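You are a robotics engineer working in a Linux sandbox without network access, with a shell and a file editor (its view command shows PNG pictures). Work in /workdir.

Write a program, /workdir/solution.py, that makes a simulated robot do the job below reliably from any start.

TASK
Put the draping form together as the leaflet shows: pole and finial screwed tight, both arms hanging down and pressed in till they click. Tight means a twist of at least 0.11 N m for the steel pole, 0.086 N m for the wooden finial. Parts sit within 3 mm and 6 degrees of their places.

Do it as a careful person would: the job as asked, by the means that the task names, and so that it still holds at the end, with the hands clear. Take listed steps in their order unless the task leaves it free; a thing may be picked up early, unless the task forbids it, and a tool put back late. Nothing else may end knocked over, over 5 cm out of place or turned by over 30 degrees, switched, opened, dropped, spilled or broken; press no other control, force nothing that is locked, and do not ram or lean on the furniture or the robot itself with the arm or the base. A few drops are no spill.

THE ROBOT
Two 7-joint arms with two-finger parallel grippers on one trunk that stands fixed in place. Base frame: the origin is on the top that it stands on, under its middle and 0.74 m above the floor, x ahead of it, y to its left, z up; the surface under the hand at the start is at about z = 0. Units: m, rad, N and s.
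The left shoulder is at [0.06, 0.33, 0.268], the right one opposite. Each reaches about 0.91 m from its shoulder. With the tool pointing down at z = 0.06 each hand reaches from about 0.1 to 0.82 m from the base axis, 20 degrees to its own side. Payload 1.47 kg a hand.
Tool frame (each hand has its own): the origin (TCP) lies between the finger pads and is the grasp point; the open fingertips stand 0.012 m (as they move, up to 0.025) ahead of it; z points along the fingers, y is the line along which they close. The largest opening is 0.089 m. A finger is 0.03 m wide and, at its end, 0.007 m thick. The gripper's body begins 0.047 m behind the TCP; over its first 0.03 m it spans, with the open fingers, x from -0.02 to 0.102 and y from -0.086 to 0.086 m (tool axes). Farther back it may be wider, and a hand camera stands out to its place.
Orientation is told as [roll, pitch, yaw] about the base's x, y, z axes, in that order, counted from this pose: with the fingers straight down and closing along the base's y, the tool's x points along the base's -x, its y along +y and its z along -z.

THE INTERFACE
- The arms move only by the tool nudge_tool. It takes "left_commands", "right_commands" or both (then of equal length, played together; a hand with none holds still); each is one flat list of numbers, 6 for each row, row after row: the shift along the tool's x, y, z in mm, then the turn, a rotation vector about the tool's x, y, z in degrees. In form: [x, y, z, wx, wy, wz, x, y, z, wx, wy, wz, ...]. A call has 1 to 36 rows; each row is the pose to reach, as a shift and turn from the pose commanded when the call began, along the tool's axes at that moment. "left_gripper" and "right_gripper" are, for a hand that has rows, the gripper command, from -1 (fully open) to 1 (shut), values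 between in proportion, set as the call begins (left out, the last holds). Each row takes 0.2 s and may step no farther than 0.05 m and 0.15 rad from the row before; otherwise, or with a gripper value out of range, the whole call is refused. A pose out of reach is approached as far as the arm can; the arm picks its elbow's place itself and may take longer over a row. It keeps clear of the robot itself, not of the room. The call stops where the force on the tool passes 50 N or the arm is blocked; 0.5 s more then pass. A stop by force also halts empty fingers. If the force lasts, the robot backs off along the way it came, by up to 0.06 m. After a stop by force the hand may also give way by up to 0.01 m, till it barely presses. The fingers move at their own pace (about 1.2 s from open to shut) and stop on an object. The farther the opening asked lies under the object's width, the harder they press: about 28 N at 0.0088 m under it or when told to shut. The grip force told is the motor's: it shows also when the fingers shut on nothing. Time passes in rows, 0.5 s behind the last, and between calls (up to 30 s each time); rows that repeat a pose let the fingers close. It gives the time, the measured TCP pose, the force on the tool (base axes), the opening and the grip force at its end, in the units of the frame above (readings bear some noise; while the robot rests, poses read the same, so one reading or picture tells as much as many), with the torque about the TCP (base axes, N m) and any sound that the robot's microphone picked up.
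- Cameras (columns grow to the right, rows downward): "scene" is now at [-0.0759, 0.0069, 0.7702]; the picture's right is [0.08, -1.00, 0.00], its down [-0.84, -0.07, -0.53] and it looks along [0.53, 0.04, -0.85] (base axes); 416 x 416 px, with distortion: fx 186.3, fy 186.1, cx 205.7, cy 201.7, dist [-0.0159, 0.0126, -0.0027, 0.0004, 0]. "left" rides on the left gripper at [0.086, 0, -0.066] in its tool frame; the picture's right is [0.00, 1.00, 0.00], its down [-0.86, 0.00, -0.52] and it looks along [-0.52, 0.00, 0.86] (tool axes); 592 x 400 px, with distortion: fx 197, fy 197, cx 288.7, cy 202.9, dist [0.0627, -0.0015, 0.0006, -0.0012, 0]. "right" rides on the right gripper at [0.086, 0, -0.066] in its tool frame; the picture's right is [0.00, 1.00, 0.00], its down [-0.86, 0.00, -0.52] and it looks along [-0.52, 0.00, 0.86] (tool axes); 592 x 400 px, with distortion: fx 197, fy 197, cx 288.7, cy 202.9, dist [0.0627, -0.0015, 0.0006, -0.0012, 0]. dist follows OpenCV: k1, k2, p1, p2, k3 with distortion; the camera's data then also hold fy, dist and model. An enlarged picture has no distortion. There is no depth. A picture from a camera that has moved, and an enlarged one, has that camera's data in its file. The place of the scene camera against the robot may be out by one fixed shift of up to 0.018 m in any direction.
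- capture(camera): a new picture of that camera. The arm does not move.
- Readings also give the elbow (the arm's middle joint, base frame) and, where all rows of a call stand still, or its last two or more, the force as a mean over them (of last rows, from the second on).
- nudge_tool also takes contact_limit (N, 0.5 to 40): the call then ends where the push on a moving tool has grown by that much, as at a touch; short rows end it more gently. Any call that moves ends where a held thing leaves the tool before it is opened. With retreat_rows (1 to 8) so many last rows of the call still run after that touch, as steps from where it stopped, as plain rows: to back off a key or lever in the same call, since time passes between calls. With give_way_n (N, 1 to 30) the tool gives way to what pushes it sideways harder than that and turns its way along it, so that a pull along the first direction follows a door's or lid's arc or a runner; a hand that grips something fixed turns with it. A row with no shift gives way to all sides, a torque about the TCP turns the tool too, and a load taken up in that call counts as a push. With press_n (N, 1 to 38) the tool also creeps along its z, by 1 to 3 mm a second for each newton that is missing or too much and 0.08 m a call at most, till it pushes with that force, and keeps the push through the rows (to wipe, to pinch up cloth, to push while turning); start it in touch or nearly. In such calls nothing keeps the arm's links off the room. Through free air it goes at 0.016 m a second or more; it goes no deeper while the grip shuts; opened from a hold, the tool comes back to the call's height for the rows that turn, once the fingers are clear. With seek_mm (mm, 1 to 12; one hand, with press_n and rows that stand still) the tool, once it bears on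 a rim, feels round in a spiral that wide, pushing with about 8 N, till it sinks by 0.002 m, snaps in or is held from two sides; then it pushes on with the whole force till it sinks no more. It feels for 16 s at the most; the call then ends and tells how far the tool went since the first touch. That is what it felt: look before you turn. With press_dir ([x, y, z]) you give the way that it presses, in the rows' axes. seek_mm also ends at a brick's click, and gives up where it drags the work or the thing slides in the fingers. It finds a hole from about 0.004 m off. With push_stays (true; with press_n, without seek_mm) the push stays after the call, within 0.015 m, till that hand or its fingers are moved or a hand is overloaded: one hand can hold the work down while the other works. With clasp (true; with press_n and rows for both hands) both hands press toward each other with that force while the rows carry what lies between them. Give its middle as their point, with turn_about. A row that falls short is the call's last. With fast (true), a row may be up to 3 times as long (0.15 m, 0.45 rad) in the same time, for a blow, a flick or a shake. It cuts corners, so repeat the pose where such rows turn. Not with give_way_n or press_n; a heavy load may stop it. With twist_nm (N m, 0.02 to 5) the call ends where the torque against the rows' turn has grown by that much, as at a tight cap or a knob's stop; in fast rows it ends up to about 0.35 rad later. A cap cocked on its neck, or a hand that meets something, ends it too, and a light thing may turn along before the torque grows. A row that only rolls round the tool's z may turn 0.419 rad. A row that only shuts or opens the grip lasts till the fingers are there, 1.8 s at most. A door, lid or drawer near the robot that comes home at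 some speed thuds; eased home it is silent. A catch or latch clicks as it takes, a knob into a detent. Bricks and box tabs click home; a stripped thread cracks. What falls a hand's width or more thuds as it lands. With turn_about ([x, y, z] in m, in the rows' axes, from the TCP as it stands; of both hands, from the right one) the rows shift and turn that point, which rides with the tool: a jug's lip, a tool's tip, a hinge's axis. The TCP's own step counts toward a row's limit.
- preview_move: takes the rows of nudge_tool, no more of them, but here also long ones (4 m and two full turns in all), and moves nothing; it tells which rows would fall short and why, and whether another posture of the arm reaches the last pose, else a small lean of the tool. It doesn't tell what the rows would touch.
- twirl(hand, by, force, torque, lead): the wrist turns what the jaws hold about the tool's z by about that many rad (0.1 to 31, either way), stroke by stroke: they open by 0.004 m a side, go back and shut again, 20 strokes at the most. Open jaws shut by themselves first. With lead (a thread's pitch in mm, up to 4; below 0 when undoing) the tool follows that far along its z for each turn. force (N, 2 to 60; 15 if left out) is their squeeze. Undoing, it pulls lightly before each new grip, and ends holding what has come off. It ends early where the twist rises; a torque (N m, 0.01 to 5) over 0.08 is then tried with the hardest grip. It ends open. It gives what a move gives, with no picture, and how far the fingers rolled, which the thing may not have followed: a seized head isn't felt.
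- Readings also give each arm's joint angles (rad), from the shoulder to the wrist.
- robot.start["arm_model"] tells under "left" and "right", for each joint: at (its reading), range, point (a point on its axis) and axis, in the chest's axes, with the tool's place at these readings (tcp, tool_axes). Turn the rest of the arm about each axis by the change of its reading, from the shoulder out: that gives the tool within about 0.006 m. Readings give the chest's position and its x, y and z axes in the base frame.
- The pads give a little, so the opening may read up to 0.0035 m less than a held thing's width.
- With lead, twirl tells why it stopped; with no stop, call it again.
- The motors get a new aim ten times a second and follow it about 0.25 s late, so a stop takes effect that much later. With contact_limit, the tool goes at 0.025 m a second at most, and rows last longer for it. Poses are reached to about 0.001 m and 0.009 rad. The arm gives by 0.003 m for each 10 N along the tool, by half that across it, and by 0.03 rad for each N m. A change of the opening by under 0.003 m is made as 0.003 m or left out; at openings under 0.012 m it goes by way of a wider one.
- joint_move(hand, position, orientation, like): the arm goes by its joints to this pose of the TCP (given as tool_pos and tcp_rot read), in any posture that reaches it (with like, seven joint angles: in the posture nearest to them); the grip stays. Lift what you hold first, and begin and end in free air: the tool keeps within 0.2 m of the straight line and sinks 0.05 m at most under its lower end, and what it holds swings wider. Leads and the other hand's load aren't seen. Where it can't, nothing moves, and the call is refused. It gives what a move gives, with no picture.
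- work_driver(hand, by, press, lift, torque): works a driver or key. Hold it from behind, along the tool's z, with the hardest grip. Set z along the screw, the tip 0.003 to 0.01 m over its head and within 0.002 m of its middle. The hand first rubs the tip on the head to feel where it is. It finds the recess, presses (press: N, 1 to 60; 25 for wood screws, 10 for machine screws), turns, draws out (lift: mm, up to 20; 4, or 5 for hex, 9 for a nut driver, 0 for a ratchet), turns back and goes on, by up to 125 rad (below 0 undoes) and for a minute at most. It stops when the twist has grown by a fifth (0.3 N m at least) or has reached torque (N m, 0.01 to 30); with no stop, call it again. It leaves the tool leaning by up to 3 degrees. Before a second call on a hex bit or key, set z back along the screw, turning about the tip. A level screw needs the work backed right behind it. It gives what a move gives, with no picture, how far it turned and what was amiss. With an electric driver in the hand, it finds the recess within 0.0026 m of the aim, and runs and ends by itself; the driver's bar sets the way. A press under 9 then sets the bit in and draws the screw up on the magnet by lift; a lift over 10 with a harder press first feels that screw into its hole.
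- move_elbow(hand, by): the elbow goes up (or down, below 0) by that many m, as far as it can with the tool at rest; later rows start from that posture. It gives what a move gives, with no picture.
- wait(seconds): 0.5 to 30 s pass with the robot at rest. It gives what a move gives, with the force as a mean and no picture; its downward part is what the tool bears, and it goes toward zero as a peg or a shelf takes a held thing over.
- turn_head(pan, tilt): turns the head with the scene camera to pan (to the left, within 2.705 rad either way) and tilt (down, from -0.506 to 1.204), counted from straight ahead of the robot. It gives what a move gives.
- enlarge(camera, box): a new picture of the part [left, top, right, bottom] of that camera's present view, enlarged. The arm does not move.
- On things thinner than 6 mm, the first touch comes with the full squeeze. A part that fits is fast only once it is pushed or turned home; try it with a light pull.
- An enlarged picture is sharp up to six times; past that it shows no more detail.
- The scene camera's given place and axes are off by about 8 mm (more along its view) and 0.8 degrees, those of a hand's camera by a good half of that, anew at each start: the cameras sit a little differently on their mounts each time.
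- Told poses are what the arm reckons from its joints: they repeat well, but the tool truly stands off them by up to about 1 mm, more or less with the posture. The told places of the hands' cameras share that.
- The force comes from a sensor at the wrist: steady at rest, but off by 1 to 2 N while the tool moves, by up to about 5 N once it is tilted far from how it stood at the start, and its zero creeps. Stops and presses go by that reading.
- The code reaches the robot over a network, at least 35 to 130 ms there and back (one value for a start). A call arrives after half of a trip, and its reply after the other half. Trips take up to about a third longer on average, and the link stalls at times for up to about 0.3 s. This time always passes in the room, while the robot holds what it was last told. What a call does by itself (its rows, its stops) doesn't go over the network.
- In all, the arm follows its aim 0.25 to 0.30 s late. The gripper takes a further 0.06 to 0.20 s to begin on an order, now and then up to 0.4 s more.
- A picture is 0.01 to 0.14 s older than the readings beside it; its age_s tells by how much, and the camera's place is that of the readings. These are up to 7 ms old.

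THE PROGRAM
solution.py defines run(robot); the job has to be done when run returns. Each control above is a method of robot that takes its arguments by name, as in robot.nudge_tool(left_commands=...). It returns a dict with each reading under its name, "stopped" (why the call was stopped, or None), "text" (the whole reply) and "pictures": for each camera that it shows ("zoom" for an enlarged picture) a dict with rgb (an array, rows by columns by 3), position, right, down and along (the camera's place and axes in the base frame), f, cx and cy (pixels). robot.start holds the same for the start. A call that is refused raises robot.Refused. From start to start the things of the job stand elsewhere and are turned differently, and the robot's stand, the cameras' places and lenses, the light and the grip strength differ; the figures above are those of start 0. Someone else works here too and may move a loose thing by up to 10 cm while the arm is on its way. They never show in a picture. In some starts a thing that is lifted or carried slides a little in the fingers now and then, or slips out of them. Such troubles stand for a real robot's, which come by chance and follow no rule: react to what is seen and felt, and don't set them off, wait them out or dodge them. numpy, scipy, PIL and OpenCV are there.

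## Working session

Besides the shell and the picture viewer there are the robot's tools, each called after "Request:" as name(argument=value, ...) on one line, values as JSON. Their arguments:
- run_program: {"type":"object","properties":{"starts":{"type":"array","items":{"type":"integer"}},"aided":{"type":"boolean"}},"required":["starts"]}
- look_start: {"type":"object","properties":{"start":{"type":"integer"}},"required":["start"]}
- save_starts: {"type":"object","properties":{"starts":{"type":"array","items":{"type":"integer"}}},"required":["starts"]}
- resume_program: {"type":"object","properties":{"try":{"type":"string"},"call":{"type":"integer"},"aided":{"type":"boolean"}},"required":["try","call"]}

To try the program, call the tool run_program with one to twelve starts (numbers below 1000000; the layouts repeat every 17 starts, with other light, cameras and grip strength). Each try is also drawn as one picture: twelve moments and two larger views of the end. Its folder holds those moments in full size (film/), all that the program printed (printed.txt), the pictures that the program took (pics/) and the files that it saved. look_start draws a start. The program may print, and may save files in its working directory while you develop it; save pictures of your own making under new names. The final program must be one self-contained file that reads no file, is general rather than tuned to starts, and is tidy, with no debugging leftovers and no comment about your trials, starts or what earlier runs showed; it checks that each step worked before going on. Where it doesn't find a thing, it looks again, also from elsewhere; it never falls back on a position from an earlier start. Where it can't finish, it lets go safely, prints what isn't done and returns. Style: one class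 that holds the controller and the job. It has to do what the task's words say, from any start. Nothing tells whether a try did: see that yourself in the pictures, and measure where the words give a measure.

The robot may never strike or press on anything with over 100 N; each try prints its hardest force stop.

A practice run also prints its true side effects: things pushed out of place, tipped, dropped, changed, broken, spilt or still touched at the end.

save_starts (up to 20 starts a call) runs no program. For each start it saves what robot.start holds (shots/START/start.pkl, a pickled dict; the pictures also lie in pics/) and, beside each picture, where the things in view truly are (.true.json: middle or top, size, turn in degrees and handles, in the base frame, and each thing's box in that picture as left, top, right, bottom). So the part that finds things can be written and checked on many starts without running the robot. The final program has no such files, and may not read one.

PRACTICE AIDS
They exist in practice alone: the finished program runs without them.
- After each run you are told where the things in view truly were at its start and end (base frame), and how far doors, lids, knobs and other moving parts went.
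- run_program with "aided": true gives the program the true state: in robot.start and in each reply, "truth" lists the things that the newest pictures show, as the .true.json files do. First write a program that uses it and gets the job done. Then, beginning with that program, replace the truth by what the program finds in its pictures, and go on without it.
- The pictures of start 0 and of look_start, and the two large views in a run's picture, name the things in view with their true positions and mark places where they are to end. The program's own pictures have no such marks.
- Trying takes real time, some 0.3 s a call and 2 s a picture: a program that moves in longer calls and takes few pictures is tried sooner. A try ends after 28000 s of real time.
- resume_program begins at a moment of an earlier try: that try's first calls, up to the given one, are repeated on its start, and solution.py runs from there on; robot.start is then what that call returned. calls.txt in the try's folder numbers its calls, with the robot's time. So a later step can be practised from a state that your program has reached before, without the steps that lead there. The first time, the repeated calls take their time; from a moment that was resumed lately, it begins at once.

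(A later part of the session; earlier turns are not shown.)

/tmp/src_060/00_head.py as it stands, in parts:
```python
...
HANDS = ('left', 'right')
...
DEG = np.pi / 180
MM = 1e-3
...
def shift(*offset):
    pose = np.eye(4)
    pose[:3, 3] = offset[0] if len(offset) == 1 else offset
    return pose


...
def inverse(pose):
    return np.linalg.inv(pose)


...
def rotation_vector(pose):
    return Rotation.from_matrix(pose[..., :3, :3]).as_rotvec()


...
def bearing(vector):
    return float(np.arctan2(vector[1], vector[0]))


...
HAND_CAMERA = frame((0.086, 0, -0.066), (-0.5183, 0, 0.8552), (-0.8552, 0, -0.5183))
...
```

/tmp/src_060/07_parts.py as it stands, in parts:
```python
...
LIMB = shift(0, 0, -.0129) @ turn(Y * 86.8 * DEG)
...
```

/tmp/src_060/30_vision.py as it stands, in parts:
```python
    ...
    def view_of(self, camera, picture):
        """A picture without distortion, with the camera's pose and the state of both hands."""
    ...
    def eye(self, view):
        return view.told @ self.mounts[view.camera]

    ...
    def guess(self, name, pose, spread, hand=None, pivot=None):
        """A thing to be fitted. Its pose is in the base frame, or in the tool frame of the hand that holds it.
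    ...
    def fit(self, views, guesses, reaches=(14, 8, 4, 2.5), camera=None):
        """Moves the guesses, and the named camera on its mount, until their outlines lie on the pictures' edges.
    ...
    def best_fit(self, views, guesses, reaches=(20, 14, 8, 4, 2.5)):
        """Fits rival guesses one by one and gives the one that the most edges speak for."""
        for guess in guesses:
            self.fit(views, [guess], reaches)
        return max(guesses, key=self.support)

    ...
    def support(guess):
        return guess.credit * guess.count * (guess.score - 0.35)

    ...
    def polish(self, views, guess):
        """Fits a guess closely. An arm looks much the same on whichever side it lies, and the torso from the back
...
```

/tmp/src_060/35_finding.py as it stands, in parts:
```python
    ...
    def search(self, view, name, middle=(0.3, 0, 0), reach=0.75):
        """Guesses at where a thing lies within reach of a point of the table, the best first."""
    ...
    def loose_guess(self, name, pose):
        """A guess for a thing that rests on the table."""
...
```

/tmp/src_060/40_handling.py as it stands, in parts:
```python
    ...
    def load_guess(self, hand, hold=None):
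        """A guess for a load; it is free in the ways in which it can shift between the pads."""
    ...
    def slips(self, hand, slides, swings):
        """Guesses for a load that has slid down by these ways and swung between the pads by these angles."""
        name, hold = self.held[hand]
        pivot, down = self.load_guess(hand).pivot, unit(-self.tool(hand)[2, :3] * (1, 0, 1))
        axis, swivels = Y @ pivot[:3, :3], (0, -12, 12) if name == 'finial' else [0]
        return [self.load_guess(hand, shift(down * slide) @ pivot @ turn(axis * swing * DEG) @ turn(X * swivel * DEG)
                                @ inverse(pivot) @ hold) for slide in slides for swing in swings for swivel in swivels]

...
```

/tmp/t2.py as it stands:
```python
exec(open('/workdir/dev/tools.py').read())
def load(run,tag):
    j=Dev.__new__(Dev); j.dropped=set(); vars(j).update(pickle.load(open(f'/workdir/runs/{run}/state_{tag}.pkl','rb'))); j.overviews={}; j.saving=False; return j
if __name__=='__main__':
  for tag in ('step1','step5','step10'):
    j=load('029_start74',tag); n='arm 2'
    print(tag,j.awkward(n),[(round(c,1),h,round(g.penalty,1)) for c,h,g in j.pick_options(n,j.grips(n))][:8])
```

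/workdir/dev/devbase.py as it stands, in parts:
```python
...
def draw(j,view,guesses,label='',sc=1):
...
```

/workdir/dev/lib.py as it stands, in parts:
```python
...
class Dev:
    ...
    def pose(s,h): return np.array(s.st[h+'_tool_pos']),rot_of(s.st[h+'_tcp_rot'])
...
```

View /tmp/a.png

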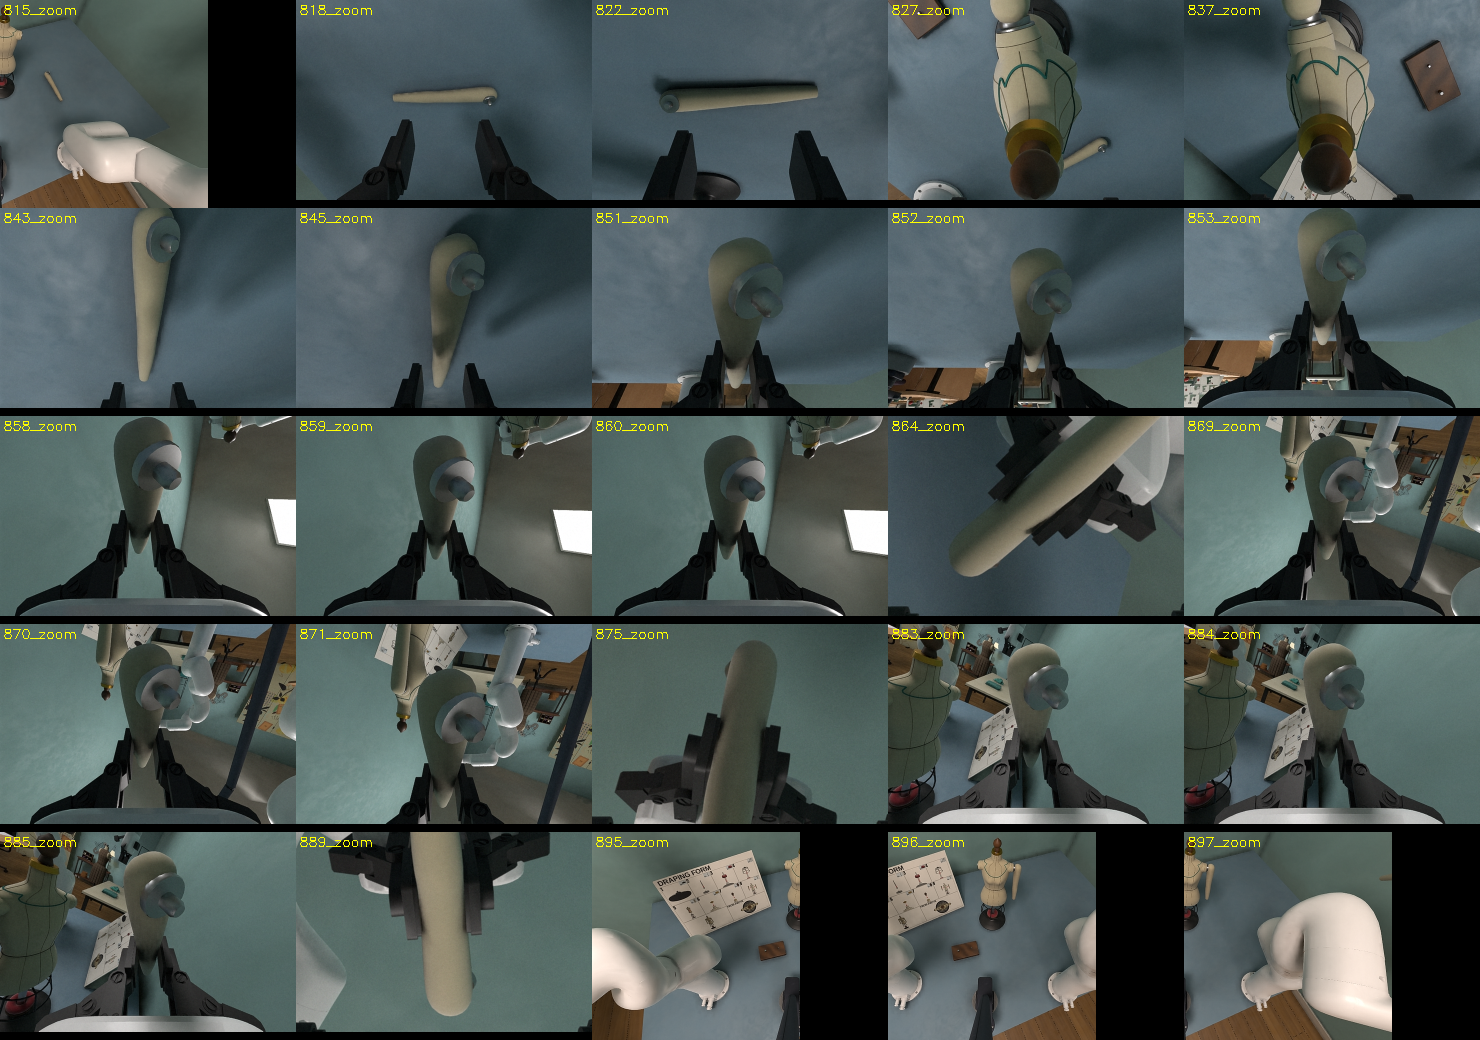

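```bash
cd /workdir; cat > dev/off.py <<'EOF'
exec(open('/tmp/t2.py').read().split("if __name__")[0])
import json,glob,os
j=load('051_start109','step3'); j.quiet=True; j.things={}; j.held=dict(left=None,right=None); j.mounts={k:np.eye(4) for k in j.mounts}; j.dropped=set()
def pic(run,n,cam,opening=.089,kind='zoom'):
    b=f'/workdir/runs/{run}/pics/{int(n):03d}_{kind}'
    p=json.load(open(b+'.json')); p['rgb']=cv2.imread(b+'.png')[:,:,::-1].copy()
    v=j.view_of(cam,p); v.balls=[np.array([(0,0,-5.)]),np.array([.01])]; v.tools={h:shift(0,0,-5) for h in HANDS}
    v.openings[cam]=opening
    return v
def listing(run,a,b):
    for f in sorted(glob.glob(f'/workdir/runs/{run}/pics/*_zoom.json'),key=lambda f:int(os.path.basename(f).split('_')[0])):
        n=int(os.path.basename(f).split('_')[0]); p=json.load(open(f))
        if a<=n<=b: print(n,p['position'],np.round(p['along'],2),p['f'],p['cx'],p['cy'])
EOF
cat > dev/t12.py <<'EOF'
exec(open('dev/off.py').read())
listing('060_start121',18,110); listing('060_start121',840,875)
EOF
python3 - < dev/t12.py; cat runs/060_start121/pics/000_right.json; ls runs/060_start121
```

```text
18 [-0.075, -0.0, 0.7707] [ 0.54  0.   -0.84] 522.8 -213.5 145.6
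21 [0.4097, -0.2676, 0.4502] [-0.    0.5  -0.87] 652.8 296.1 200.8
27 [0.3346, -0.0253, 0.254] [ 0.22 -0.   -0.97] 603.9 294.5 200.7
31 [0.3539, -0.0667, 0.2539] [ 0.14  0.17 -0.97] 603.9 296.0 200.7
36 [0.4669, -0.0906, 0.2376] [-0.33  0.27 -0.9 ] 603.9 296.0 200.7
40 [0.4238, 0.0711, 0.2374] [-0.15 -0.4  -0.91] 599.2 296.0 199.1
44 [0.4134, 0.1146, 0.1473] [-0.13 -0.73 -0.67] 481.3 293.4 200.4
49 [0.2558, -0.0731, 0.147] [ 0.7   0.25 -0.67] 478.6 294.6 199.3
54 [0.4428, -0.0698, 0.1531] [-0.36  0.3  -0.88] 380.6 295.5 201.2
63 [0.3346, -0.0168, 0.2543] [ 0.22 -0.04 -0.98] 603.9 296.0 197.6
70 [0.4536, -0.1037, 0.2375] [-0.27  0.32 -0.91] 603.9 293.1 197.6
73 [0.4659, -0.0914, 0.2379] [-0.32  0.27 -0.91] 603.9 294.5 197.6
78 [0.4541, 0.0516, 0.2373] [-0.27 -0.32 -0.91] 603.9 294.5 197.6
82 [0.2797, 0.0651, 0.1462] [ 0.57 -0.48 -0.67] 478.6 294.6 199.3
87 [0.4135, -0.166, 0.1465] [-0.13  0.73 -0.67] 481.3 295.7 200.4
90 [0.4628, -0.088, 0.1345] [-0.49  0.41 -0.77] 380.5 293.8 199.4
94 [0.4185, 0.2077, 0.4773] [-0.41 -0.23 -0.88] 434.9 292.6 196.2
98 [0.4674, 0.1933, 0.4774] [-0.4   0.23 -0.89] 434.9 293.6 196.2
105 [-0.0751, -0.0, 0.7707] [ 0.54  0.   -0.84] 346.7 409.5 174.1
106 [-0.0751, -0.0, 0.7707] [ 0.54  0.   -0.84] 346.7 203.5 174.1
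107 [-0.0751, -0.0, 0.7707] [ 0.54  0.   -0.84] 347.0 -2.2 174.1
843 [0.5031, -0.2669, 0.1358] [-0.73 -0.28 -0.63] 319.7 291.2 311.5
845 [0.5087, -0.2617, 0.0957] [-0.72 -0.3  -0.62] 289.2 290.4 276.8
851 [0.5066, -0.2615, 0.1357] [-0.72 -0.3  -0.62] 278.3 286.4 233.1
852 [0.5066, -0.2616, 0.1357] [-0.72 -0.3  -0.62] 228.9 288.7 223.0
853 [0.5065, -0.2616, 0.1356] [-0.72 -0.3  -0.62] 255.5 276.6 157.0
858 [0.5466, -0.3539, 0.2484] [0.3  0.69 0.66] 252.4 276.4 159.9
859 [0.5466, -0.3539, 0.2484] [0.3  0.69 0.66] 228.8 278.6 182.2
860 [0.5466, -0.3539, 0.2483] [0.3  0.69 0.66] 228.9 268.1 182.2
864 [0.6824, -0.0987, 0.5231] [-0.35 -0.68 -0.64] 1174.9 284.8 184.2
869 [0.291, -0.3706, 0.3654] [-0.04  0.94  0.33] 228.8 283.2 182.2
870 [0.291, -0.3707, 0.3654] [-0.04  0.94  0.33] 228.8 283.2 182.2
871 [0.291, -0.3706, 0.3655] [-0.04  0.94  0.33] 256.3 292.0 249.7
875 [0.2711, -0.0015, 0.5122] [ 0.03 -0.94 -0.33] 1182.4 284.7 187.1
{"position": [0.3227, -0.2141, 0.3223], "right": [-0.0005, 1.0, 0.0005], "down": [0.8557, 0.0001, 0.5175], "along": [0.5175, 0.0006, -0.8557], "f": 197.0, "cx": 288.7, "cy": 202.9, "fy": 197.0, "dist": [0.0627, -0.0015, 0.0006, -0.0012, 0], "model": "radial", "age_s": 0.106}calls.txt
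film
film.png
pics
printed.txt
solution.py
```

```bash
cd /workdir; cat >> dev/off.py <<'EOF'
def handpic(run,n,cam,opening=.089):
    v=pic(run,n,cam,opening); v.tools[cam]=v.told@inverse(HAND_CAMERA); return v
def cal(run,cam,ns,xy):
    V=[handpic(run,n,cam) for n in ns]; g=j.guess('foot',shift(*xy,0),(8,8,.2,0,0,0)); j.fit(V,[g],(40,30,20,14,8,4,2.5),camera=cam)
    print('cal',cam,round(g.score,2),g.pose[:3,3],j.mounts[cam][:3,3]/MM,rotation_vector(j.mounts[cam])/DEG)
EOF
cat > dev/t12.py <<'EOF'
exec(open('dev/off.py').read())
R='060_start121'
cal(R,'left',(27,31,36,40,44,49,54),(.392,-.026)); cal(R,'right',(63,70,73,78,82,87,90),(.392,-.026))
j.on_table=lambda s,m=0: np.ones(len(s),bool)
V=[handpic(R,n,'right',.035) for n in (822,843,845)]
g=j.search(V[0],'arm 2',(.408,-.308,0),.12)[0]; g=j.polish(V[1:],j.loose_guess('arm 2',g.pose)); print(g.score,g.worst,g.count)
ims=[draw(j,V[2],[g],'table')]
v=handpic(R,851,'right',.0215); grasp=shift(0,0,-.075)@v.tools['right']; hold=inverse(grasp)@g.pose
print('hold limb',(hold@LIMB)[:3].round(3))
j.tool=lambda h: v.tools[h]
j.held['right']='arm 2',hold
G=j.slips('right',(0,.004),[0]); b=j.best_fit([v],G); print([(round(x.score,2),x.count) for x in G]); ims.append(draw(j,v,[j.load_guess('right')],'prior')); ims.append(draw(j,v,[b],'fit'))
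w=handpic(R,852,'right',.0215)
G=j.slips('right',(0,.008),range(-48,49,8)); b=j.best_fit([w],G)
for x in G: print(round(x.score,2),x.count,round(j.support(x)),round(bearing((x.pose@LIMB)[[0,2],2])/DEG),(x.pose@LIMB)[:3,3].round(3))
ims.append(draw(j,w,[b],'wide'))
cv2.imwrite('/tmp/a.png',np.vstack([np.hstack(ims[:2]),np.hstack(ims[2:])]))
pickle.dump((j.mounts,hold),open('/tmp/h121.pkl','wb'))
EOF
python3 - < dev/t12.py
```

```text
cal left 0.87 [ 0.3894 -0.0264  0.    ] [-1.8061 -2.3132  2.3668] [ 0.0936 -0.1633  0.528 ]
cal right 0.86 [ 0.3904 -0.0256 -0.0001] [-2.0712  1.5943 -2.8994] [-0.0165  0.1929 -0.1078]
0.8069250008562088 0.7325273372534639 392
hold limb [[ 0.356 -0.147  0.923  0.072]
 [-0.53  -0.845  0.07   0.006]
 [ 0.769 -0.515 -0.379 -0.011]]
[(np.float64(0.18), 201), (np.float64(0.19), 191)]
0.28 106 -7 25 [0.072 0.006 0.049]
0.34 115 -1 18 [0.073 0.006 0.041]
0.12 131 -30 10 [0.075 0.006 0.03 ]
0.21 151 -21 2 [0.077 0.006 0.019]
0.23 151 -17 -6 [0.077 0.007 0.01 ]
0.35 163 0 -14 [ 0.075  0.006 -0.   ]
0.24 160 -18 -23 [ 0.071  0.005 -0.012]
0.19 153 -25 -30 [ 0.065  0.005 -0.019]
0.24 128 -14 -39 [ 0.06   0.005 -0.03 ]
0.33 129 -2 -47 [ 0.054  0.005 -0.038]
0.38 74 3 -55 [ 0.044  0.006 -0.045]
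0.48 67 9 -62 [ 0.038  0.006 -0.049]
0.46 65 7 -71 [ 0.027  0.005 -0.054]
0.3 106 -6 26 [0.073 0.005 0.057]
0.23 115 -13 18 [0.074 0.005 0.048]
0.2 139 -22 10 [0.079 0.005 0.038]
0.17 150 -27 2 [0.079 0.006 0.026]
0.19 160 -26 -6 [0.08  0.006 0.017]
0.26 161 -15 -15 [0.076 0.006 0.005]
0.22 161 -21 -21 [ 0.075  0.006 -0.003]
0.16 158 -30 -31 [ 0.07   0.005 -0.015]
0.28 117 -8 -39 [ 0.064  0.006 -0.023]
0.31 122 -5 -46 [ 0.058  0.006 -0.03 ]
0.24 106 -12 -55 [ 0.048  0.006 -0.037]
0.45 78 8 -63 [ 0.04   0.006 -0.043]
0.6 75 18 -69 [ 0.032  0.005 -0.045]
```

View /tmp/a.png

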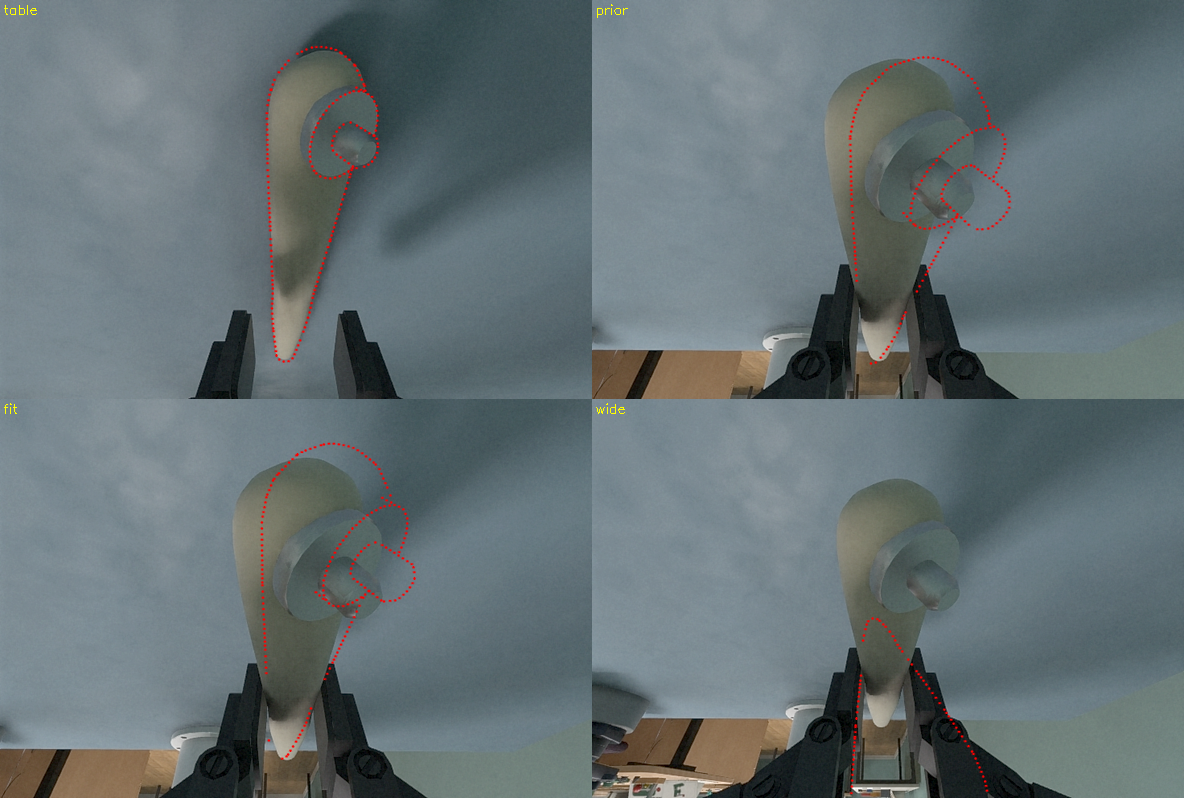

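```bash
cd /workdir; wc -l src/*.py; cat src/40_handling.py
```

```text
   121 src/00_head.py
    39 src/05_shapes.py
   176 src/07_parts.py
    38 src/10_class.py
   453 src/20_robot.py
   333 src/30_vision.py
   361 src/35_finding.py
   462 src/40_handling.py
   351 src/60_job.py
   291 src/70_arms.py
   105 src/80_run.py
  2730 total

    # ---- Taking and setting down ----

    def holder(self, name):
        return next((hand for hand in HANDS if self.held[hand] and self.held[hand][0] == name), None)

    def park(self, hand, avoid=None):
        """Takes a hand up to its own side, clear of any balls to avoid; a load is kept as level as it is."""
        spots = np.array([(.2, .56, .5), (.27, .5, .5), (.33, .42, .52), (.3, .33, .56), (.05, .64, .5), (-.12, .6, .5)])
        spots[:, 1] *= np.sign(self.arms[hand].points[0, 1])
        situation = self.situation(hand)
        if avoid is not None:
            situation.other = np.vstack([situation.other[0], avoid[0]]), np.r_[situation.other[1], avoid[1] + 0.01]
        if (np.linalg.norm(self.tool(hand)[:3, 3] - spots, axis=1).min() > 0.01
                or self.room(situation, self.joints(hand)[None])[0] < -0.005):
            attitude = shift(-self.tool(hand)[:3, 3]) @ self.tool(hand) if self.held[hand] else FINGERS_DOWN
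            tracks = [[shift(spot) @ turn(Z * angle) @ attitude] for spot in spots for angle in AROUND[::3]]
            index = self.go_to_best(hand, tracks, [situation], np.repeat(np.arange(len(spots)), 8))
            if index is None and avoid is not None:
                self.park(hand)

    def descents(self, hand, tools, top, touching, **changes):
        """Tracks that come straight down to these tool poses from a height, and their situations."""
        heights = np.linspace(top, 0, int(top / 0.05) + 2)
        close = self.situation(hand, touching=(*touching, 'table'), **changes)
        return (np.array([[shift(0, 0, height) @ tool for height in heights] for tool in tools]),
                [self.situation(hand, **changes)] + [close] * (len(heights) - 1))

    def pick_plan(self, hand, name, grip, **changes):
        tracks, situations = self.descents(hand, self.things[name] @ grip.tools, self.lift(name), [name],
                                           opening=grip.width + PLAY, load=None, **changes)
        return (np.concatenate([tracks] + [move @ tracks[:, -1:] for move in grip.moves], axis=1),
                situations + situations[-1:] * len(grip.moves))

    def lift(self, name):
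        """How far a thing has to be lifted to come free; a cage that has fallen round the pole has to clear its tip."""
        round_pole = name == 'cage' and np.linalg.norm((self.things[name] - self.things['foot'])[:2, 3]) < 0.065
        return 0.25 if round_pole else 0.075

    def pick_options(self, name, grips, **changes):
        """The hands and grips that can take a thing, each with its cost, the cheapest first."""
        options = [(grip.penalty + self.rate(hand, *self.pick_plan(hand, name, grip, other=None, **changes))[1].min(),
                    hand, grip) for hand in HANDS for grip in grips]
        return sorted((option for option in options if np.isfinite(option[0])), key=lambda option: option[0])

    def seat(self, name):
        """Where a part of the stack belongs."""
        base, height, _ = SEATS[name]
        return self.things[base] @ shift(0, 0, height)

    def seat_plan(self, hand, name, hold, turns=AROUND, **changes):
        """Tracks that lower a part, held at the pose hold in the tool frame, onto its seat."""
        tools = [self.seat(name) @ turn(Z * angle) @ inverse(hold) for angle in turns]
        top = SEATS[name][2] + (0.09 if name == 'cage' else 0.035)
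        return self.descents(hand, tools, top, self.form, load=(name, hold), things={name: None}, **changes)

    def choose_grip(self, name, grips, onward):
        """The hand and the grip that can best take a thing and go on by the plan that onward makes for them, or None."""
        best, choice = np.inf, None
        for cost, hand, grip in self.pick_options(name, grips)[:24]:
            if cost < best - 0.5:
                plan = onward(hand, inverse(grip.tools[0]), opening=grip.width + PLAY, other=None)
                cost += self.rate(hand, *plan)[1].min()
                self.note('  option', name, hand, cost)
                if cost < best:
                    best, choice = cost, (hand, grip)
        return choice

    def bed(self, name, height=None):
        """A pose for grips that goes with a loose thing, but not with a roll or spin that makes no difference."""
        pose = self.things[name] @ LIMB if name.startswith('arm') else self.things[name]
        if height is None and abs(pose[2, 2]) > 0.9:
            return shift(pose[:3, 3]) if name == 'torso' else pose
        height = height or (TIPPING[name][0] if name in TIPPING else -0.075)
        return shift(place(pose, height * Z)) @ turn(Z * bearing(pose[:3, 2]))

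    def straddle(self, hand, name, grip):
        """Puts the open fingers round a thing, after a last look at it."""
        self.set_opening(hand, grip.width + PLAY)
        index = self.approach(hand, *self.pick_plan(hand, name, grip))
        if index is None:
            raise Setback(f'the {name} is out of reach')
        views, grasp = [], inverse(self.bed(name)) @ self.things[name] @ grip.tools[index]
        for height in (0.075, 0.035):
            self.glide(hand, shift(0, 0, height) @ self.bed(name) @ grasp, rest=1)
            views.append(self.zoom(hand, place(self.things[name], self.kind(name).points), 0.014))
            if not self.refit(name, views):
                raise Setback(f'the {name} is not where it was')
        goal = self.bed(name) @ grasp
        self.glide(hand, shift(0, 0, 0.03) @ goal)
        self.glide(hand, goal, step=0.005, rest=1, contact_limit=5)
        if self.tool(hand)[2, 3] > goal[2, 3] + 0.002:
            self.shunned[hand].append(self.joints(hand))
            raise Setback(f'the fingers were held up on their way to the {name}')
        self.steer(hand, (0, 0, 0), goal[:3, 3], 0.8 * MM)

    def clasp(self, hand, name, pose, width, excess=0.0055):
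        """Shuts the fingers on a thing of about this width, which then is the hand's load."""
        self.set_opening(hand, 0)
        self.note('closed', name, self.opening(hand), self.now[hand + '_finger_force'], self.force(hand))
        if not -0.0055 < self.opening(hand) - width < excess:
            raise Setback(f'the fingers did not close on the {name} as they should')
        self.held[hand], self.girths[hand] = (name, inverse(self.tool(hand)) @ pose), self.opening(hand)

    def take(self, hand, name, grip):
        lift = self.lift(name)
        self.straddle(hand, name, grip)
        self.clasp(hand, name, self.things[name], grip.width)
        self.things[name] = None
        self.slide(hand, lift * Z, step=0.01, rest=1)
        self.look_at_load(hand)

    def refit(self, name, views):
        """Corrects a thing's pose by close pictures; tells whether they show it there.

        They may show it a little too large or too small, as the camera's distance is the least well known."""
        spread = {'finial': (5, 5, 1, 3, 3, 8), 'pole': (5, 5, 1, 0, 0, 2)}.get(
            name, (5, 5, .2, 0, 0, 4 * (self.kind(name).period > 0)))
        pose = self.things[name]
        guess = self.loose_guess(name, pose) if name.startswith('arm') else self.guess(name, pose, spread)
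        guess = self.polish(views, guess)
        self.note('close look', name, guess.score, guess.worst, guess.count, (guess.pose - self.things[name])[:3, 3] / MM)
        pose = guess.pose
        if guess.worst <= 0.42:
            guess.spread[2] = 4 * MM
            self.fit(views, [guess])
            self.note('freer look', name, guess.score, guess.worst, guess.count, (guess.pose - pose)[:3, 3] / MM)
        found = guess.worst > 0.42 and np.linalg.norm((guess.pose - pose)[:3, 3]) < 0.008
        if found:
            self.things[name] = pose
        return found

    def load_pose(self, hand):
        return self.tool(hand) @ self.held[hand][1]

    def load_guess(self, hand, hold=None):
        """A guess for a load; it is free in the ways in which it can shift between the pads."""
        name, hold = self.held[hand][0], self.held[hand][1] if hold is None else hold
        if name.startswith('arm'):
            along = place(inverse(hold @ LIMB), (0, 0, .012))[2]
            return self.guess(name, hold, (1.5, 1, 1.5, 1.5, 1.5, 5), hand=hand, pivot=hold @ LIMB @ shift(0, 0, along))
        if name == 'finial':
            return self.guess(name, hold, (1.5, .5, 1.5, 5, 2, 0), hand=hand,
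                              pivot=frame(place(hold, .023 * Z), hold[:3, 2], Y))
        return self.guess(name, hold, (2, .7, 2, .5, 2, .5), hand=hand, pivot=shift(0, 0, .012))

    def slips(self, hand, slides, swings):
        """Guesses for a load that has slid down by these ways and swung between the pads by these angles."""
        name, hold = self.held[hand]
        pivot, down = self.load_guess(hand).pivot, unit(-self.tool(hand)[2, :3] * (1, 0, 1))
        axis, swivels = Y @ pivot[:3, :3], (0, -12, 12) if name == 'finial' else [0]
        return [self.load_guess(hand, shift(down * slide) @ pivot @ turn(axis * swing * DEG) @ turn(X * swivel * DEG)
                                @ inverse(pivot) @ hold) for slide in slides for swing in swings for swivel in swivels]

    def look_at_load(self, hand):
        """Measures how the load sits in the fingers; it may have slid or swung between them."""
        name = self.held[hand][0]
        kind = self.kind(name)
        view = self.zoom(hand, place(self.load_pose(hand), kind.points), 0.014)
        load = self.best_fit([view], self.slips(hand, (0, .004), [0]))
        if load.score < (0.8 if name == 'finial' else 0.6):
            wide = self.zoom(hand, place(self.load_pose(hand), kind.points), 0.014 + 0.5 * kind.radius)
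            rival = self.best_fit([wide], self.slips(hand, (0, .008), range(-48, 49, 8 if kind.radius > 0.04 else 16)))
            self.fit([self.zoom(hand, place(self.tool(hand) @ rival.pose, kind.points), 0.014)], [rival])
            load = rival if rival.score > load.score + 0.08 else load
        self.note('load', name, load.score, load.count, (load.pose - self.held[hand][1])[:3, 3] / MM, rotation_vector(load.pose @ inverse(self.held[hand][1])) / DEG)
        if load.score < 0.3:
            raise Setback(f'the {name} cannot be seen in the fingers')
        self.held[hand] = name, load.pose

    def form_guess(self, spread):
        """All that is put together so far, as one thing to be fitted."""
        return self.joint_guess({name: self.things[name] for name in self.form}, spread)

    def move_form(self, foot):
        change = foot @ inverse(self.things['foot'])
        self.things.update({name: change @ self.things[name] for name in self.form})

    def form_points(self):
        return np.concatenate([place(self.things[name], self.kind(name).points) for name in self.form])

    def look_at_form(self, hand):
        form = self.form_guess((4, 4, .2, 0, 0, 0))
        self.fit([self.zoom(hand, self.form_points())], [form], (30, 20, 14, 8, 4, 2.5))
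        self.note('form', form.score, form.count, (form.pose - self.things['foot'])[:3, 3] / MM)
        if form.score < 0.4:
            raise Setback('the form is not where it was')
        self.move_form(form.pose)

    def line_up(self, hand, views):
        """Measures the load and what it goes on in the same pictures."""
        name = self.held[hand][0]
        on_torso = 'torso' in self.form
        load = self.load_guess(hand)
        base = self.upper_guess((1, 1, .5, 1, 1, 3)) if on_torso else self.form_guess((1.5, 1.5, .3, 0, 0, 0))
        self.fit(views[:1], [base], (30, 20, 14, 8))
        self.fit(views, [load, base], (20, 14, 8, 4, 2.5))
        self.note('line up', name, load.score, load.count, (load.pose - self.held[hand][1])[:3, 3] / MM, base.score, base.count, (base.pose - self.things[base.names[0]])[:3, 3] / MM)
        if min(base.score, load.score) < 0.3:
            raise Setback(f'the {name} cannot be lined up with the form')
        self.held[hand] = name, load.pose
        (self.move_upper if on_torso else self.move_form)(base.pose)

    def gap(self, hand):
        """How high the load is over its seat."""
        return self.load_pose(hand)[2, 3] - self.seat(self.held[hand][0])[2, 3]

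    def mouth(self, hand):
        """The point of the load that meets the pole or the stud first, in the load's own frame."""
        return Z * (0.062 if self.held[hand][0] == 'cage' else 0)

    def upright(self, hand, spot):
        """The tool's pose that has the load standing upright at a spot."""
        return frame(spot, Z, self.load_pose(hand)[:3, 1]) @ inverse(self.held[hand][1])

    def hover(self, hand, height, aside=np.zeros(3)):
        """Brings the load upright over its seat, at this height."""
        name, hold = self.held[hand]
        target = place(self.seat(name), height * Z) + aside
        self.glide(hand, self.upright(hand, target), step=0.01, rest=1)
        self.steer(hand, place(hold, self.mouth(hand)), target + self.mouth(hand))

    def lower(self, hand, height, aside):
        """Lowers the load along its seat's axis to this height over the seat; tells whether it was held up."""
        name, mouth = self.held[hand][0], self.mouth(hand)
        way = place(self.seat(name), mouth + height * Z) + aside - place(self.load_pose(hand), mouth)
        way[:2] *= 0.7
        stopped = self.slide(hand, way, step=0.003, rest=2, contact_limit=7)['stopped']
        return bool(stopped) or self.gap(hand) > height + 0.0015

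    def feel_down(self, hand, low, play):
        """Lowers the load to within the play of a height. It eases away from what presses on it sideways,
        and where it is held up it sees whether the load has slid in the fingers, and tries a little to each side."""
        unloaded, aside, centre, misses, looked = self.force(hand), np.zeros(3), np.zeros(3), 0, False
        phase, deepest = self.random.uniform(0, 2 * np.pi), self.gap(hand)
        for _ in range(30):
            height = max(self.gap(hand) - 0.02, low)
            held_up = self.lower(hand, height, aside)
            push = (self.force(hand) - unloaded) * (1, 1, 0)
            self.note('lowered', self.held[hand][0], held_up, self.gap(hand) / MM, self.force(hand) - unloaded, aside[:2] / MM, (self.load_pose(hand) - self.seat(self.held[hand][0]))[:2, 3] / MM)
            if held_up and not looked and 0 < self.gap(hand) - low - play < 0.004:
                self.look_at_load(hand)
                looked = True
            if self.gap(hand) < low + play and (held_up or height == low):
                return
            if self.gap(hand) < deepest - 0.004:
                deepest, centre, misses = self.gap(hand), aside, 0
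            if np.linalg.norm(push) > 1.5:
                aside = np.clip(aside + unit(push) * (0.3 + 0.15 * np.linalg.norm(push)) * MM, -5 * MM, 5 * MM)
            elif held_up and misses < 6:
                aside, misses = centre + 2.2 * MM * heading(phase + AROUND[[0, 12, 4, 16, 8, 20]][misses]), misses + 1
                self.slide(hand, 2 * MM * Z)
                self.hover(hand, self.gap(hand), aside)
            elif held_up:
                break
        raise Setback(f'the {self.held[hand][0]} did not go down on to its seat')

    def let_go(self, hand, rise):
        name = self.held[hand][0]
        self.things[name], self.held[hand] = self.load_pose(hand), None
        self.set_opening(hand, self.opening(hand) + PLAY + 0.002)
        self.slide(hand, rise * Z, rest=1)

    def resting(self, name, pose, spot):
        """The thing turned as in this pose, lying on the table with its middle over a spot."""
        kind = self.kind(name)
        return shift(*(spot[:2] - place(pose, kind.middle)[:2]), -place(pose, kind.points)[:, 2].min()) @ pose

    def fallen(self, name, pose):
        """Where to look first for a thing that was lost at this pose."""
        kind = self.kind(name)
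        rest = max(kind.rests, key=lambda rest: rest[2, :3] @ pose[2, :3])
        return self.resting(name, turn(Z * (bearing(pose[:3, 0]) - bearing(rest[:3, 0]))) @ rest, place(pose, kind.middle))

    def free_spots(self, name, start, count=6):
        """Places on the table with much room round them, also once the form stands; the nearer to the start the better."""
        spots = np.array([(x, y, 0.02) for x in np.arange(.18, .62, .03) for y in np.arange(-.42, .43, .03)])
        scenery = self.scenery({name: None, 'outline': self.things['foot']})
        tall = self.distances(spots + 0.12 * Z, scenery)[:, scenery.names != 'table'].min(axis=1)
        low = self.distances(spots, scenery)[:, scenery.names != 'table'].min(axis=1)
        bases = np.min([np.linalg.norm((spots - arm.points[0])[:, :2], axis=1) for arm in self.arms.values()], axis=0)
        ways = np.linalg.norm((spots - start)[:, :2], axis=1)
        merit = np.minimum(low, 0.12) + np.minimum(tall, 0.16) + np.minimum(bases, 0.3) - 0.1 * ways
        merit -= 0.5 * np.maximum(np.linalg.norm(spots - self.things['foot'][:3, 3], axis=1) - 0.27, 0)
        merit[(low < 0.045) | (ways < 0.06) | ~self.on_table(spots, 0.14)] = -np.inf
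        chosen = []
        while len(chosen) < count and np.isfinite(merit.max()):
            chosen.append(spots[merit.argmax()])
            merit[np.linalg.norm(spots - chosen[-1], axis=1) < 0.09] = -np.inf
        return chosen

    @staticmethod
    def above_table(tool, width):
        """Whether the corners of the pads stay off the table."""
        corners = [(x, y * (width / 2 + 0.007), fingertip_reach(width)) for x in (-.015, .015) for y in (-1, 1)]
        return place(tool, corners)[:, 2].min() > 1.4 * MM

    def landing_plan(self, hand, name, hold, rests, spots, **changes):
        """Tracks that set a load down on one of the spots, in one of the attitudes of rests."""
        if not self.kind(name).period:
            hold = frame(hold[:3, 3], hold[:3, 2], Y)
        rests = [rest for rest in rests
                 if self.above_table(self.resting(name, rest, Z) @ inverse(hold), changes['opening'])]
        tools = [self.resting(name, turn(Z * angle) @ rest, spot) @ inverse(hold)
                 for rest in rests for spot in spots for angle in AROUND[::2]]
        tracks, situations = self.descents(hand, tools, 0.06, [], load=(name, hold), things={name: None}, **changes)
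        return tracks.reshape(-1, len(situations), 4, 4), situations

    def put_down(self, hand, rests):
        """Sets the load down on a free spot, in one of the attitudes of rests; the more upright the better."""
        name, hold = self.held[hand]
        tracks, situations = self.landing_plan(hand, name, hold, rests, self.free_spots(name, self.load_pose(hand)[:3, 3]),
                                               opening=self.opening(hand) + PLAY)
        index = self.approach(hand, tracks, situations, 4 * np.arccos(np.clip(tracks[:, -1, 2] @ hold[:, 2], -1, 1)))
        if index is None:
            raise Setback(f'no place was found for the {name}')
        self.glide(hand, shift(0, 0, 0.02) @ tracks[index][-1], rest=1)
        self.land(hand)

    def land(self, hand):
        """Lowers a load that hangs just over the table till it rests, and lets it go."""
        name = self.held[hand][0]
        kind = self.kind(name)
        self.look_at_load(hand)
        if self.load_pose(hand)[2, 2] > 0.9:
            self.glide(hand, self.upright(hand, self.load_pose(hand)[:3, 3]), rest=1)
        self.slide(hand, -Z * (place(self.load_pose(hand), kind.points)[:, 2].min() + 0.5 * MM),
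                   step=0.003, rest=1, contact_limit=4)
        self.note('set down', name, place(self.load_pose(hand), kind.points)[:, 2].min() / MM, self.force(hand), self.load_pose(hand)[:3, 2])
        self.let_go(hand, 0.06)
        if not self.refit(name, [self.zoom(hand, place(self.things[name], kind.points), 0.014)]):
            self.inspect(name)

    def relocate(self, name, grips, rests):
        """Moves a thing to a free spot, into one of the attitudes of rests; tells whether any of the grips allowed that."""
        spots = self.free_spots(name, self.things[name][:3, 3])
        lying = self.resting(name, self.things[name], Z)
        choice = self.choose_grip(
            name, [grip for grip in grips if self.above_table(lying @ grip.tools[0], grip.width)],
            lambda hand, hold, **changes: self.landing_plan(hand, name, hold, rests, spots, **changes))
        if choice is not None:
            self.take(choice[0], name, choice[1])
            self.put_down(choice[0], rests)
        return choice is not None

    def side_grips(self, name, leans, change=0, where=None, moves=()):
        """Grips across a part that lies on its side, for a hand that then tips it up by the change, in degrees."""
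        pose, (height, width, depth) = self.things[name], where or TIPPING[name]
        ends_low = abs(change - angle_between(pose[:3, 2], Z) / DEG) > 15
        grips = []
        for lean in leans:
            aside = np.clip((abs(lean) - abs(lean - change) * ends_low) / 50, -1, 1) * 0.006
            penalty = abs(lean - change / 2 * (name == 'finial')) / 30
            grips += [grip(0, width, depth, side * (lean + 1e-3), offset, [np.pi * (side < 0)],
                           penalty + 150 * abs(offset - aside), at=inverse(pose) @ self.bed(name, height), moves=moves)
                      for side in (1, -1) for offset in (aside, -0.01, 0.01)]
        return grips

    def way_out(self, name, length):
        """The shift of this length that best takes a part into the open; a round one on its side has to roll."""
        pose = self.things[name]
        axis = (pose @ LIMB if name.startswith('arm') else pose)[:3, 2]
        angles = AROUND if abs(axis[2]) > 0.9 or name == 'torso' else bearing(axis) + AROUND[[6, 18]]
        ways = length * np.array([heading(angle) for angle in angles])
        points = place(pose, self.kind(name).samples) + (ways[:, None] * np.array([.25, .5, 1])[:, None])[:, :, None]
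        rooms = np.min([self.distances(points, self.scenery({name: None}))[..., :-1].min(axis=-1)]
                       + [np.linalg.norm((points - arm.points[0])[..., :2], axis=-1) / 2 - 0.05
                          for arm in self.arms.values()], axis=0)
        return ways[np.log(np.clip(rooms + 0.015, 0.001, 0.14)).sum(axis=(1, 2)).argmax()]

    def rake_out(self, name):
        """Straddles a part above its middle, clear of what lies beside it, and rakes it across the table into the open."""
        way = self.way_out(name, 0.07 if name == 'torso' else 0.04)
        straddling = (.095, .077, -.008) if name == 'torso' else (*TIPPING[name][:2], -.0035)
        for _, hand, grip in self.pick_options(name, self.side_grips(name, [0], where=straddling, moves=[shift(way)]))[:1]:
            self.straddle(hand, name, grip)
            self.slide(hand, way, step=0.005, rest=3, contact_limit=10 if name == 'torso' else 5)
            self.slide(hand, 0.075 * Z, rest=1)
            self.things[name] = shift(0.8 * way) @ self.things[name]
            self.inspect(name)
            return True
        return self.draw_out(name)

    def draw_out(self, name):
        """Sets the shut fingertips on a low part that they cannot get round, and draws it some way into the open."""
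        points, way = place(self.things[name], self.kind(name).points), self.way_out(name, 0.028)
        middle = self.bed(name)[:3, 3] if name.startswith('arm') else place(self.things[name], self.kind(name).middle)
        tools = grip(0.008, 0, 0, turns=bearing(way) + AROUND[::12], at=shift(middle)).tools
        for hand in sorted(HANDS, key=lambda hand: np.linalg.norm(self.arms[hand].points[0] - middle)):
            if points[:, 2].max() < 0.045 and self.held[hand] is None:
                self.set_opening(hand, 0)
                index = self.approach(hand, *self.descents(hand, tools, 0.08, [name, *THINGS]))
                if index is not None:
                    self.glide(hand, shift(0, 0, 0.03) @ tools[index], rest=1)
                    self.slide(hand, -0.039 * Z, step=0.003, contact_limit=3)
                    self.note('touch', self.tool(hand)[2, 3] - fingertip_reach(0), middle, self.force(hand))
                    self.slide(hand, way, step=0.002, press_n=5)
                    self.note('drawn', self.tool(hand)[2, 3] - fingertip_reach(0), self.force(hand))
                    self.slide(hand, 0.075 * Z, rest=1)
                    self.things[name] = shift(0.6 * way) @ self.things[name]
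                    self.inspect(name)
                    return True
        return False

    def raise_torso(self):
        """Swings the lying torso up by its neck, its base resting on the table; tells whether that could be done."""
        lying, grips = self.things['torso'], []
        hinge = unit(np.cross(lying[:3, 2], Z)) * angle_between(lying[:3, 2], Z)
        for end in (0.04, 0.12, 0.2):
            poses = [self.resting('torso', turn(share * hinge) @ lying, place(lying, Z * (0.13 + share * (end - 0.13))))
                     for share in np.linspace(0, 1, 9)[1:]]
            moves = [pose @ inverse(lying) for pose in poses + [shift(0, 0, 0.015) @ poses[-1]]]
            grips += self.side_grips('torso', range(15, 80, 15), 90, moves=moves)
        for _, hand, grip in self.pick_options('torso', grips)[:1]:
            self.straddle(hand, 'torso', grip)
            self.clasp(hand, 'torso', self.things['torso'], grip.width)
            self.things['torso'], start = None, self.aims[hand]
            for move in grip.moves:
                self.glide(hand, move @ start, step=0.01)
                self.note('raising', self.force(hand), self.opening(hand))
            self.rest(hand)
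            self.land(hand)
            return True
        return False

    def turn_over(self, name):
        """Picks up a disc that lies upside down and passes it to the other hand, which sets it down the right way up.

        Tells whether a hand could get at it."""
        picking, taking = TURNOVERS[name]
        for _, giver, _ in self.pick_options(name, [picking])[:1]:
            self.take(giver, name, picking)
            hold = self.held[giver][1]
            self.held[giver] = name, frame(hold[:3, 3], hold[:3, 2], Y)
            self.hand_over(giver, taking)
            self.put_down(OTHER[giver], tipped(0))
            return True
        return False

    def stand_up(self, name):
        """Tips a part that lies on its side upright, in as many regrasps as that takes; tells whether it stands."""
        tilts = [angle_between(rest[:3, 2], Z) / DEG for rest in self.kind(name).rests]
        for _ in range(6):
            tilt = angle_between(self.things[name][:3, 2], Z) / DEG
            self.note('tilt', name, tilt)
            if tilt < 15 or name not in TIPPING:
                break
            if name == 'torso':
                if not (self.raise_torso() or self.rake_out(name)):
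                    break
                continue
            if tilt > 165 and name in TURNOVERS:
                if not (self.turn_over(name) or self.draw_out(name)):
                    break
                continue
            goal, now = max(other for other in tilts if other < tilt - 15), min(tilts, key=lambda other: abs(other - tilt))
            if not (self.relocate(name, self.side_grips(name, range(0, 61, 10), tilt - goal),
                                  tipped(goal, -goal)[:1 + (goal > 0)])
                    or self.relocate(name, self.side_grips(name, range(-45, 46, 15)), tipped(now, -now))
                    or self.rake_out(name)):
                break
        return self.things[name][2, 2] > 0.96
```

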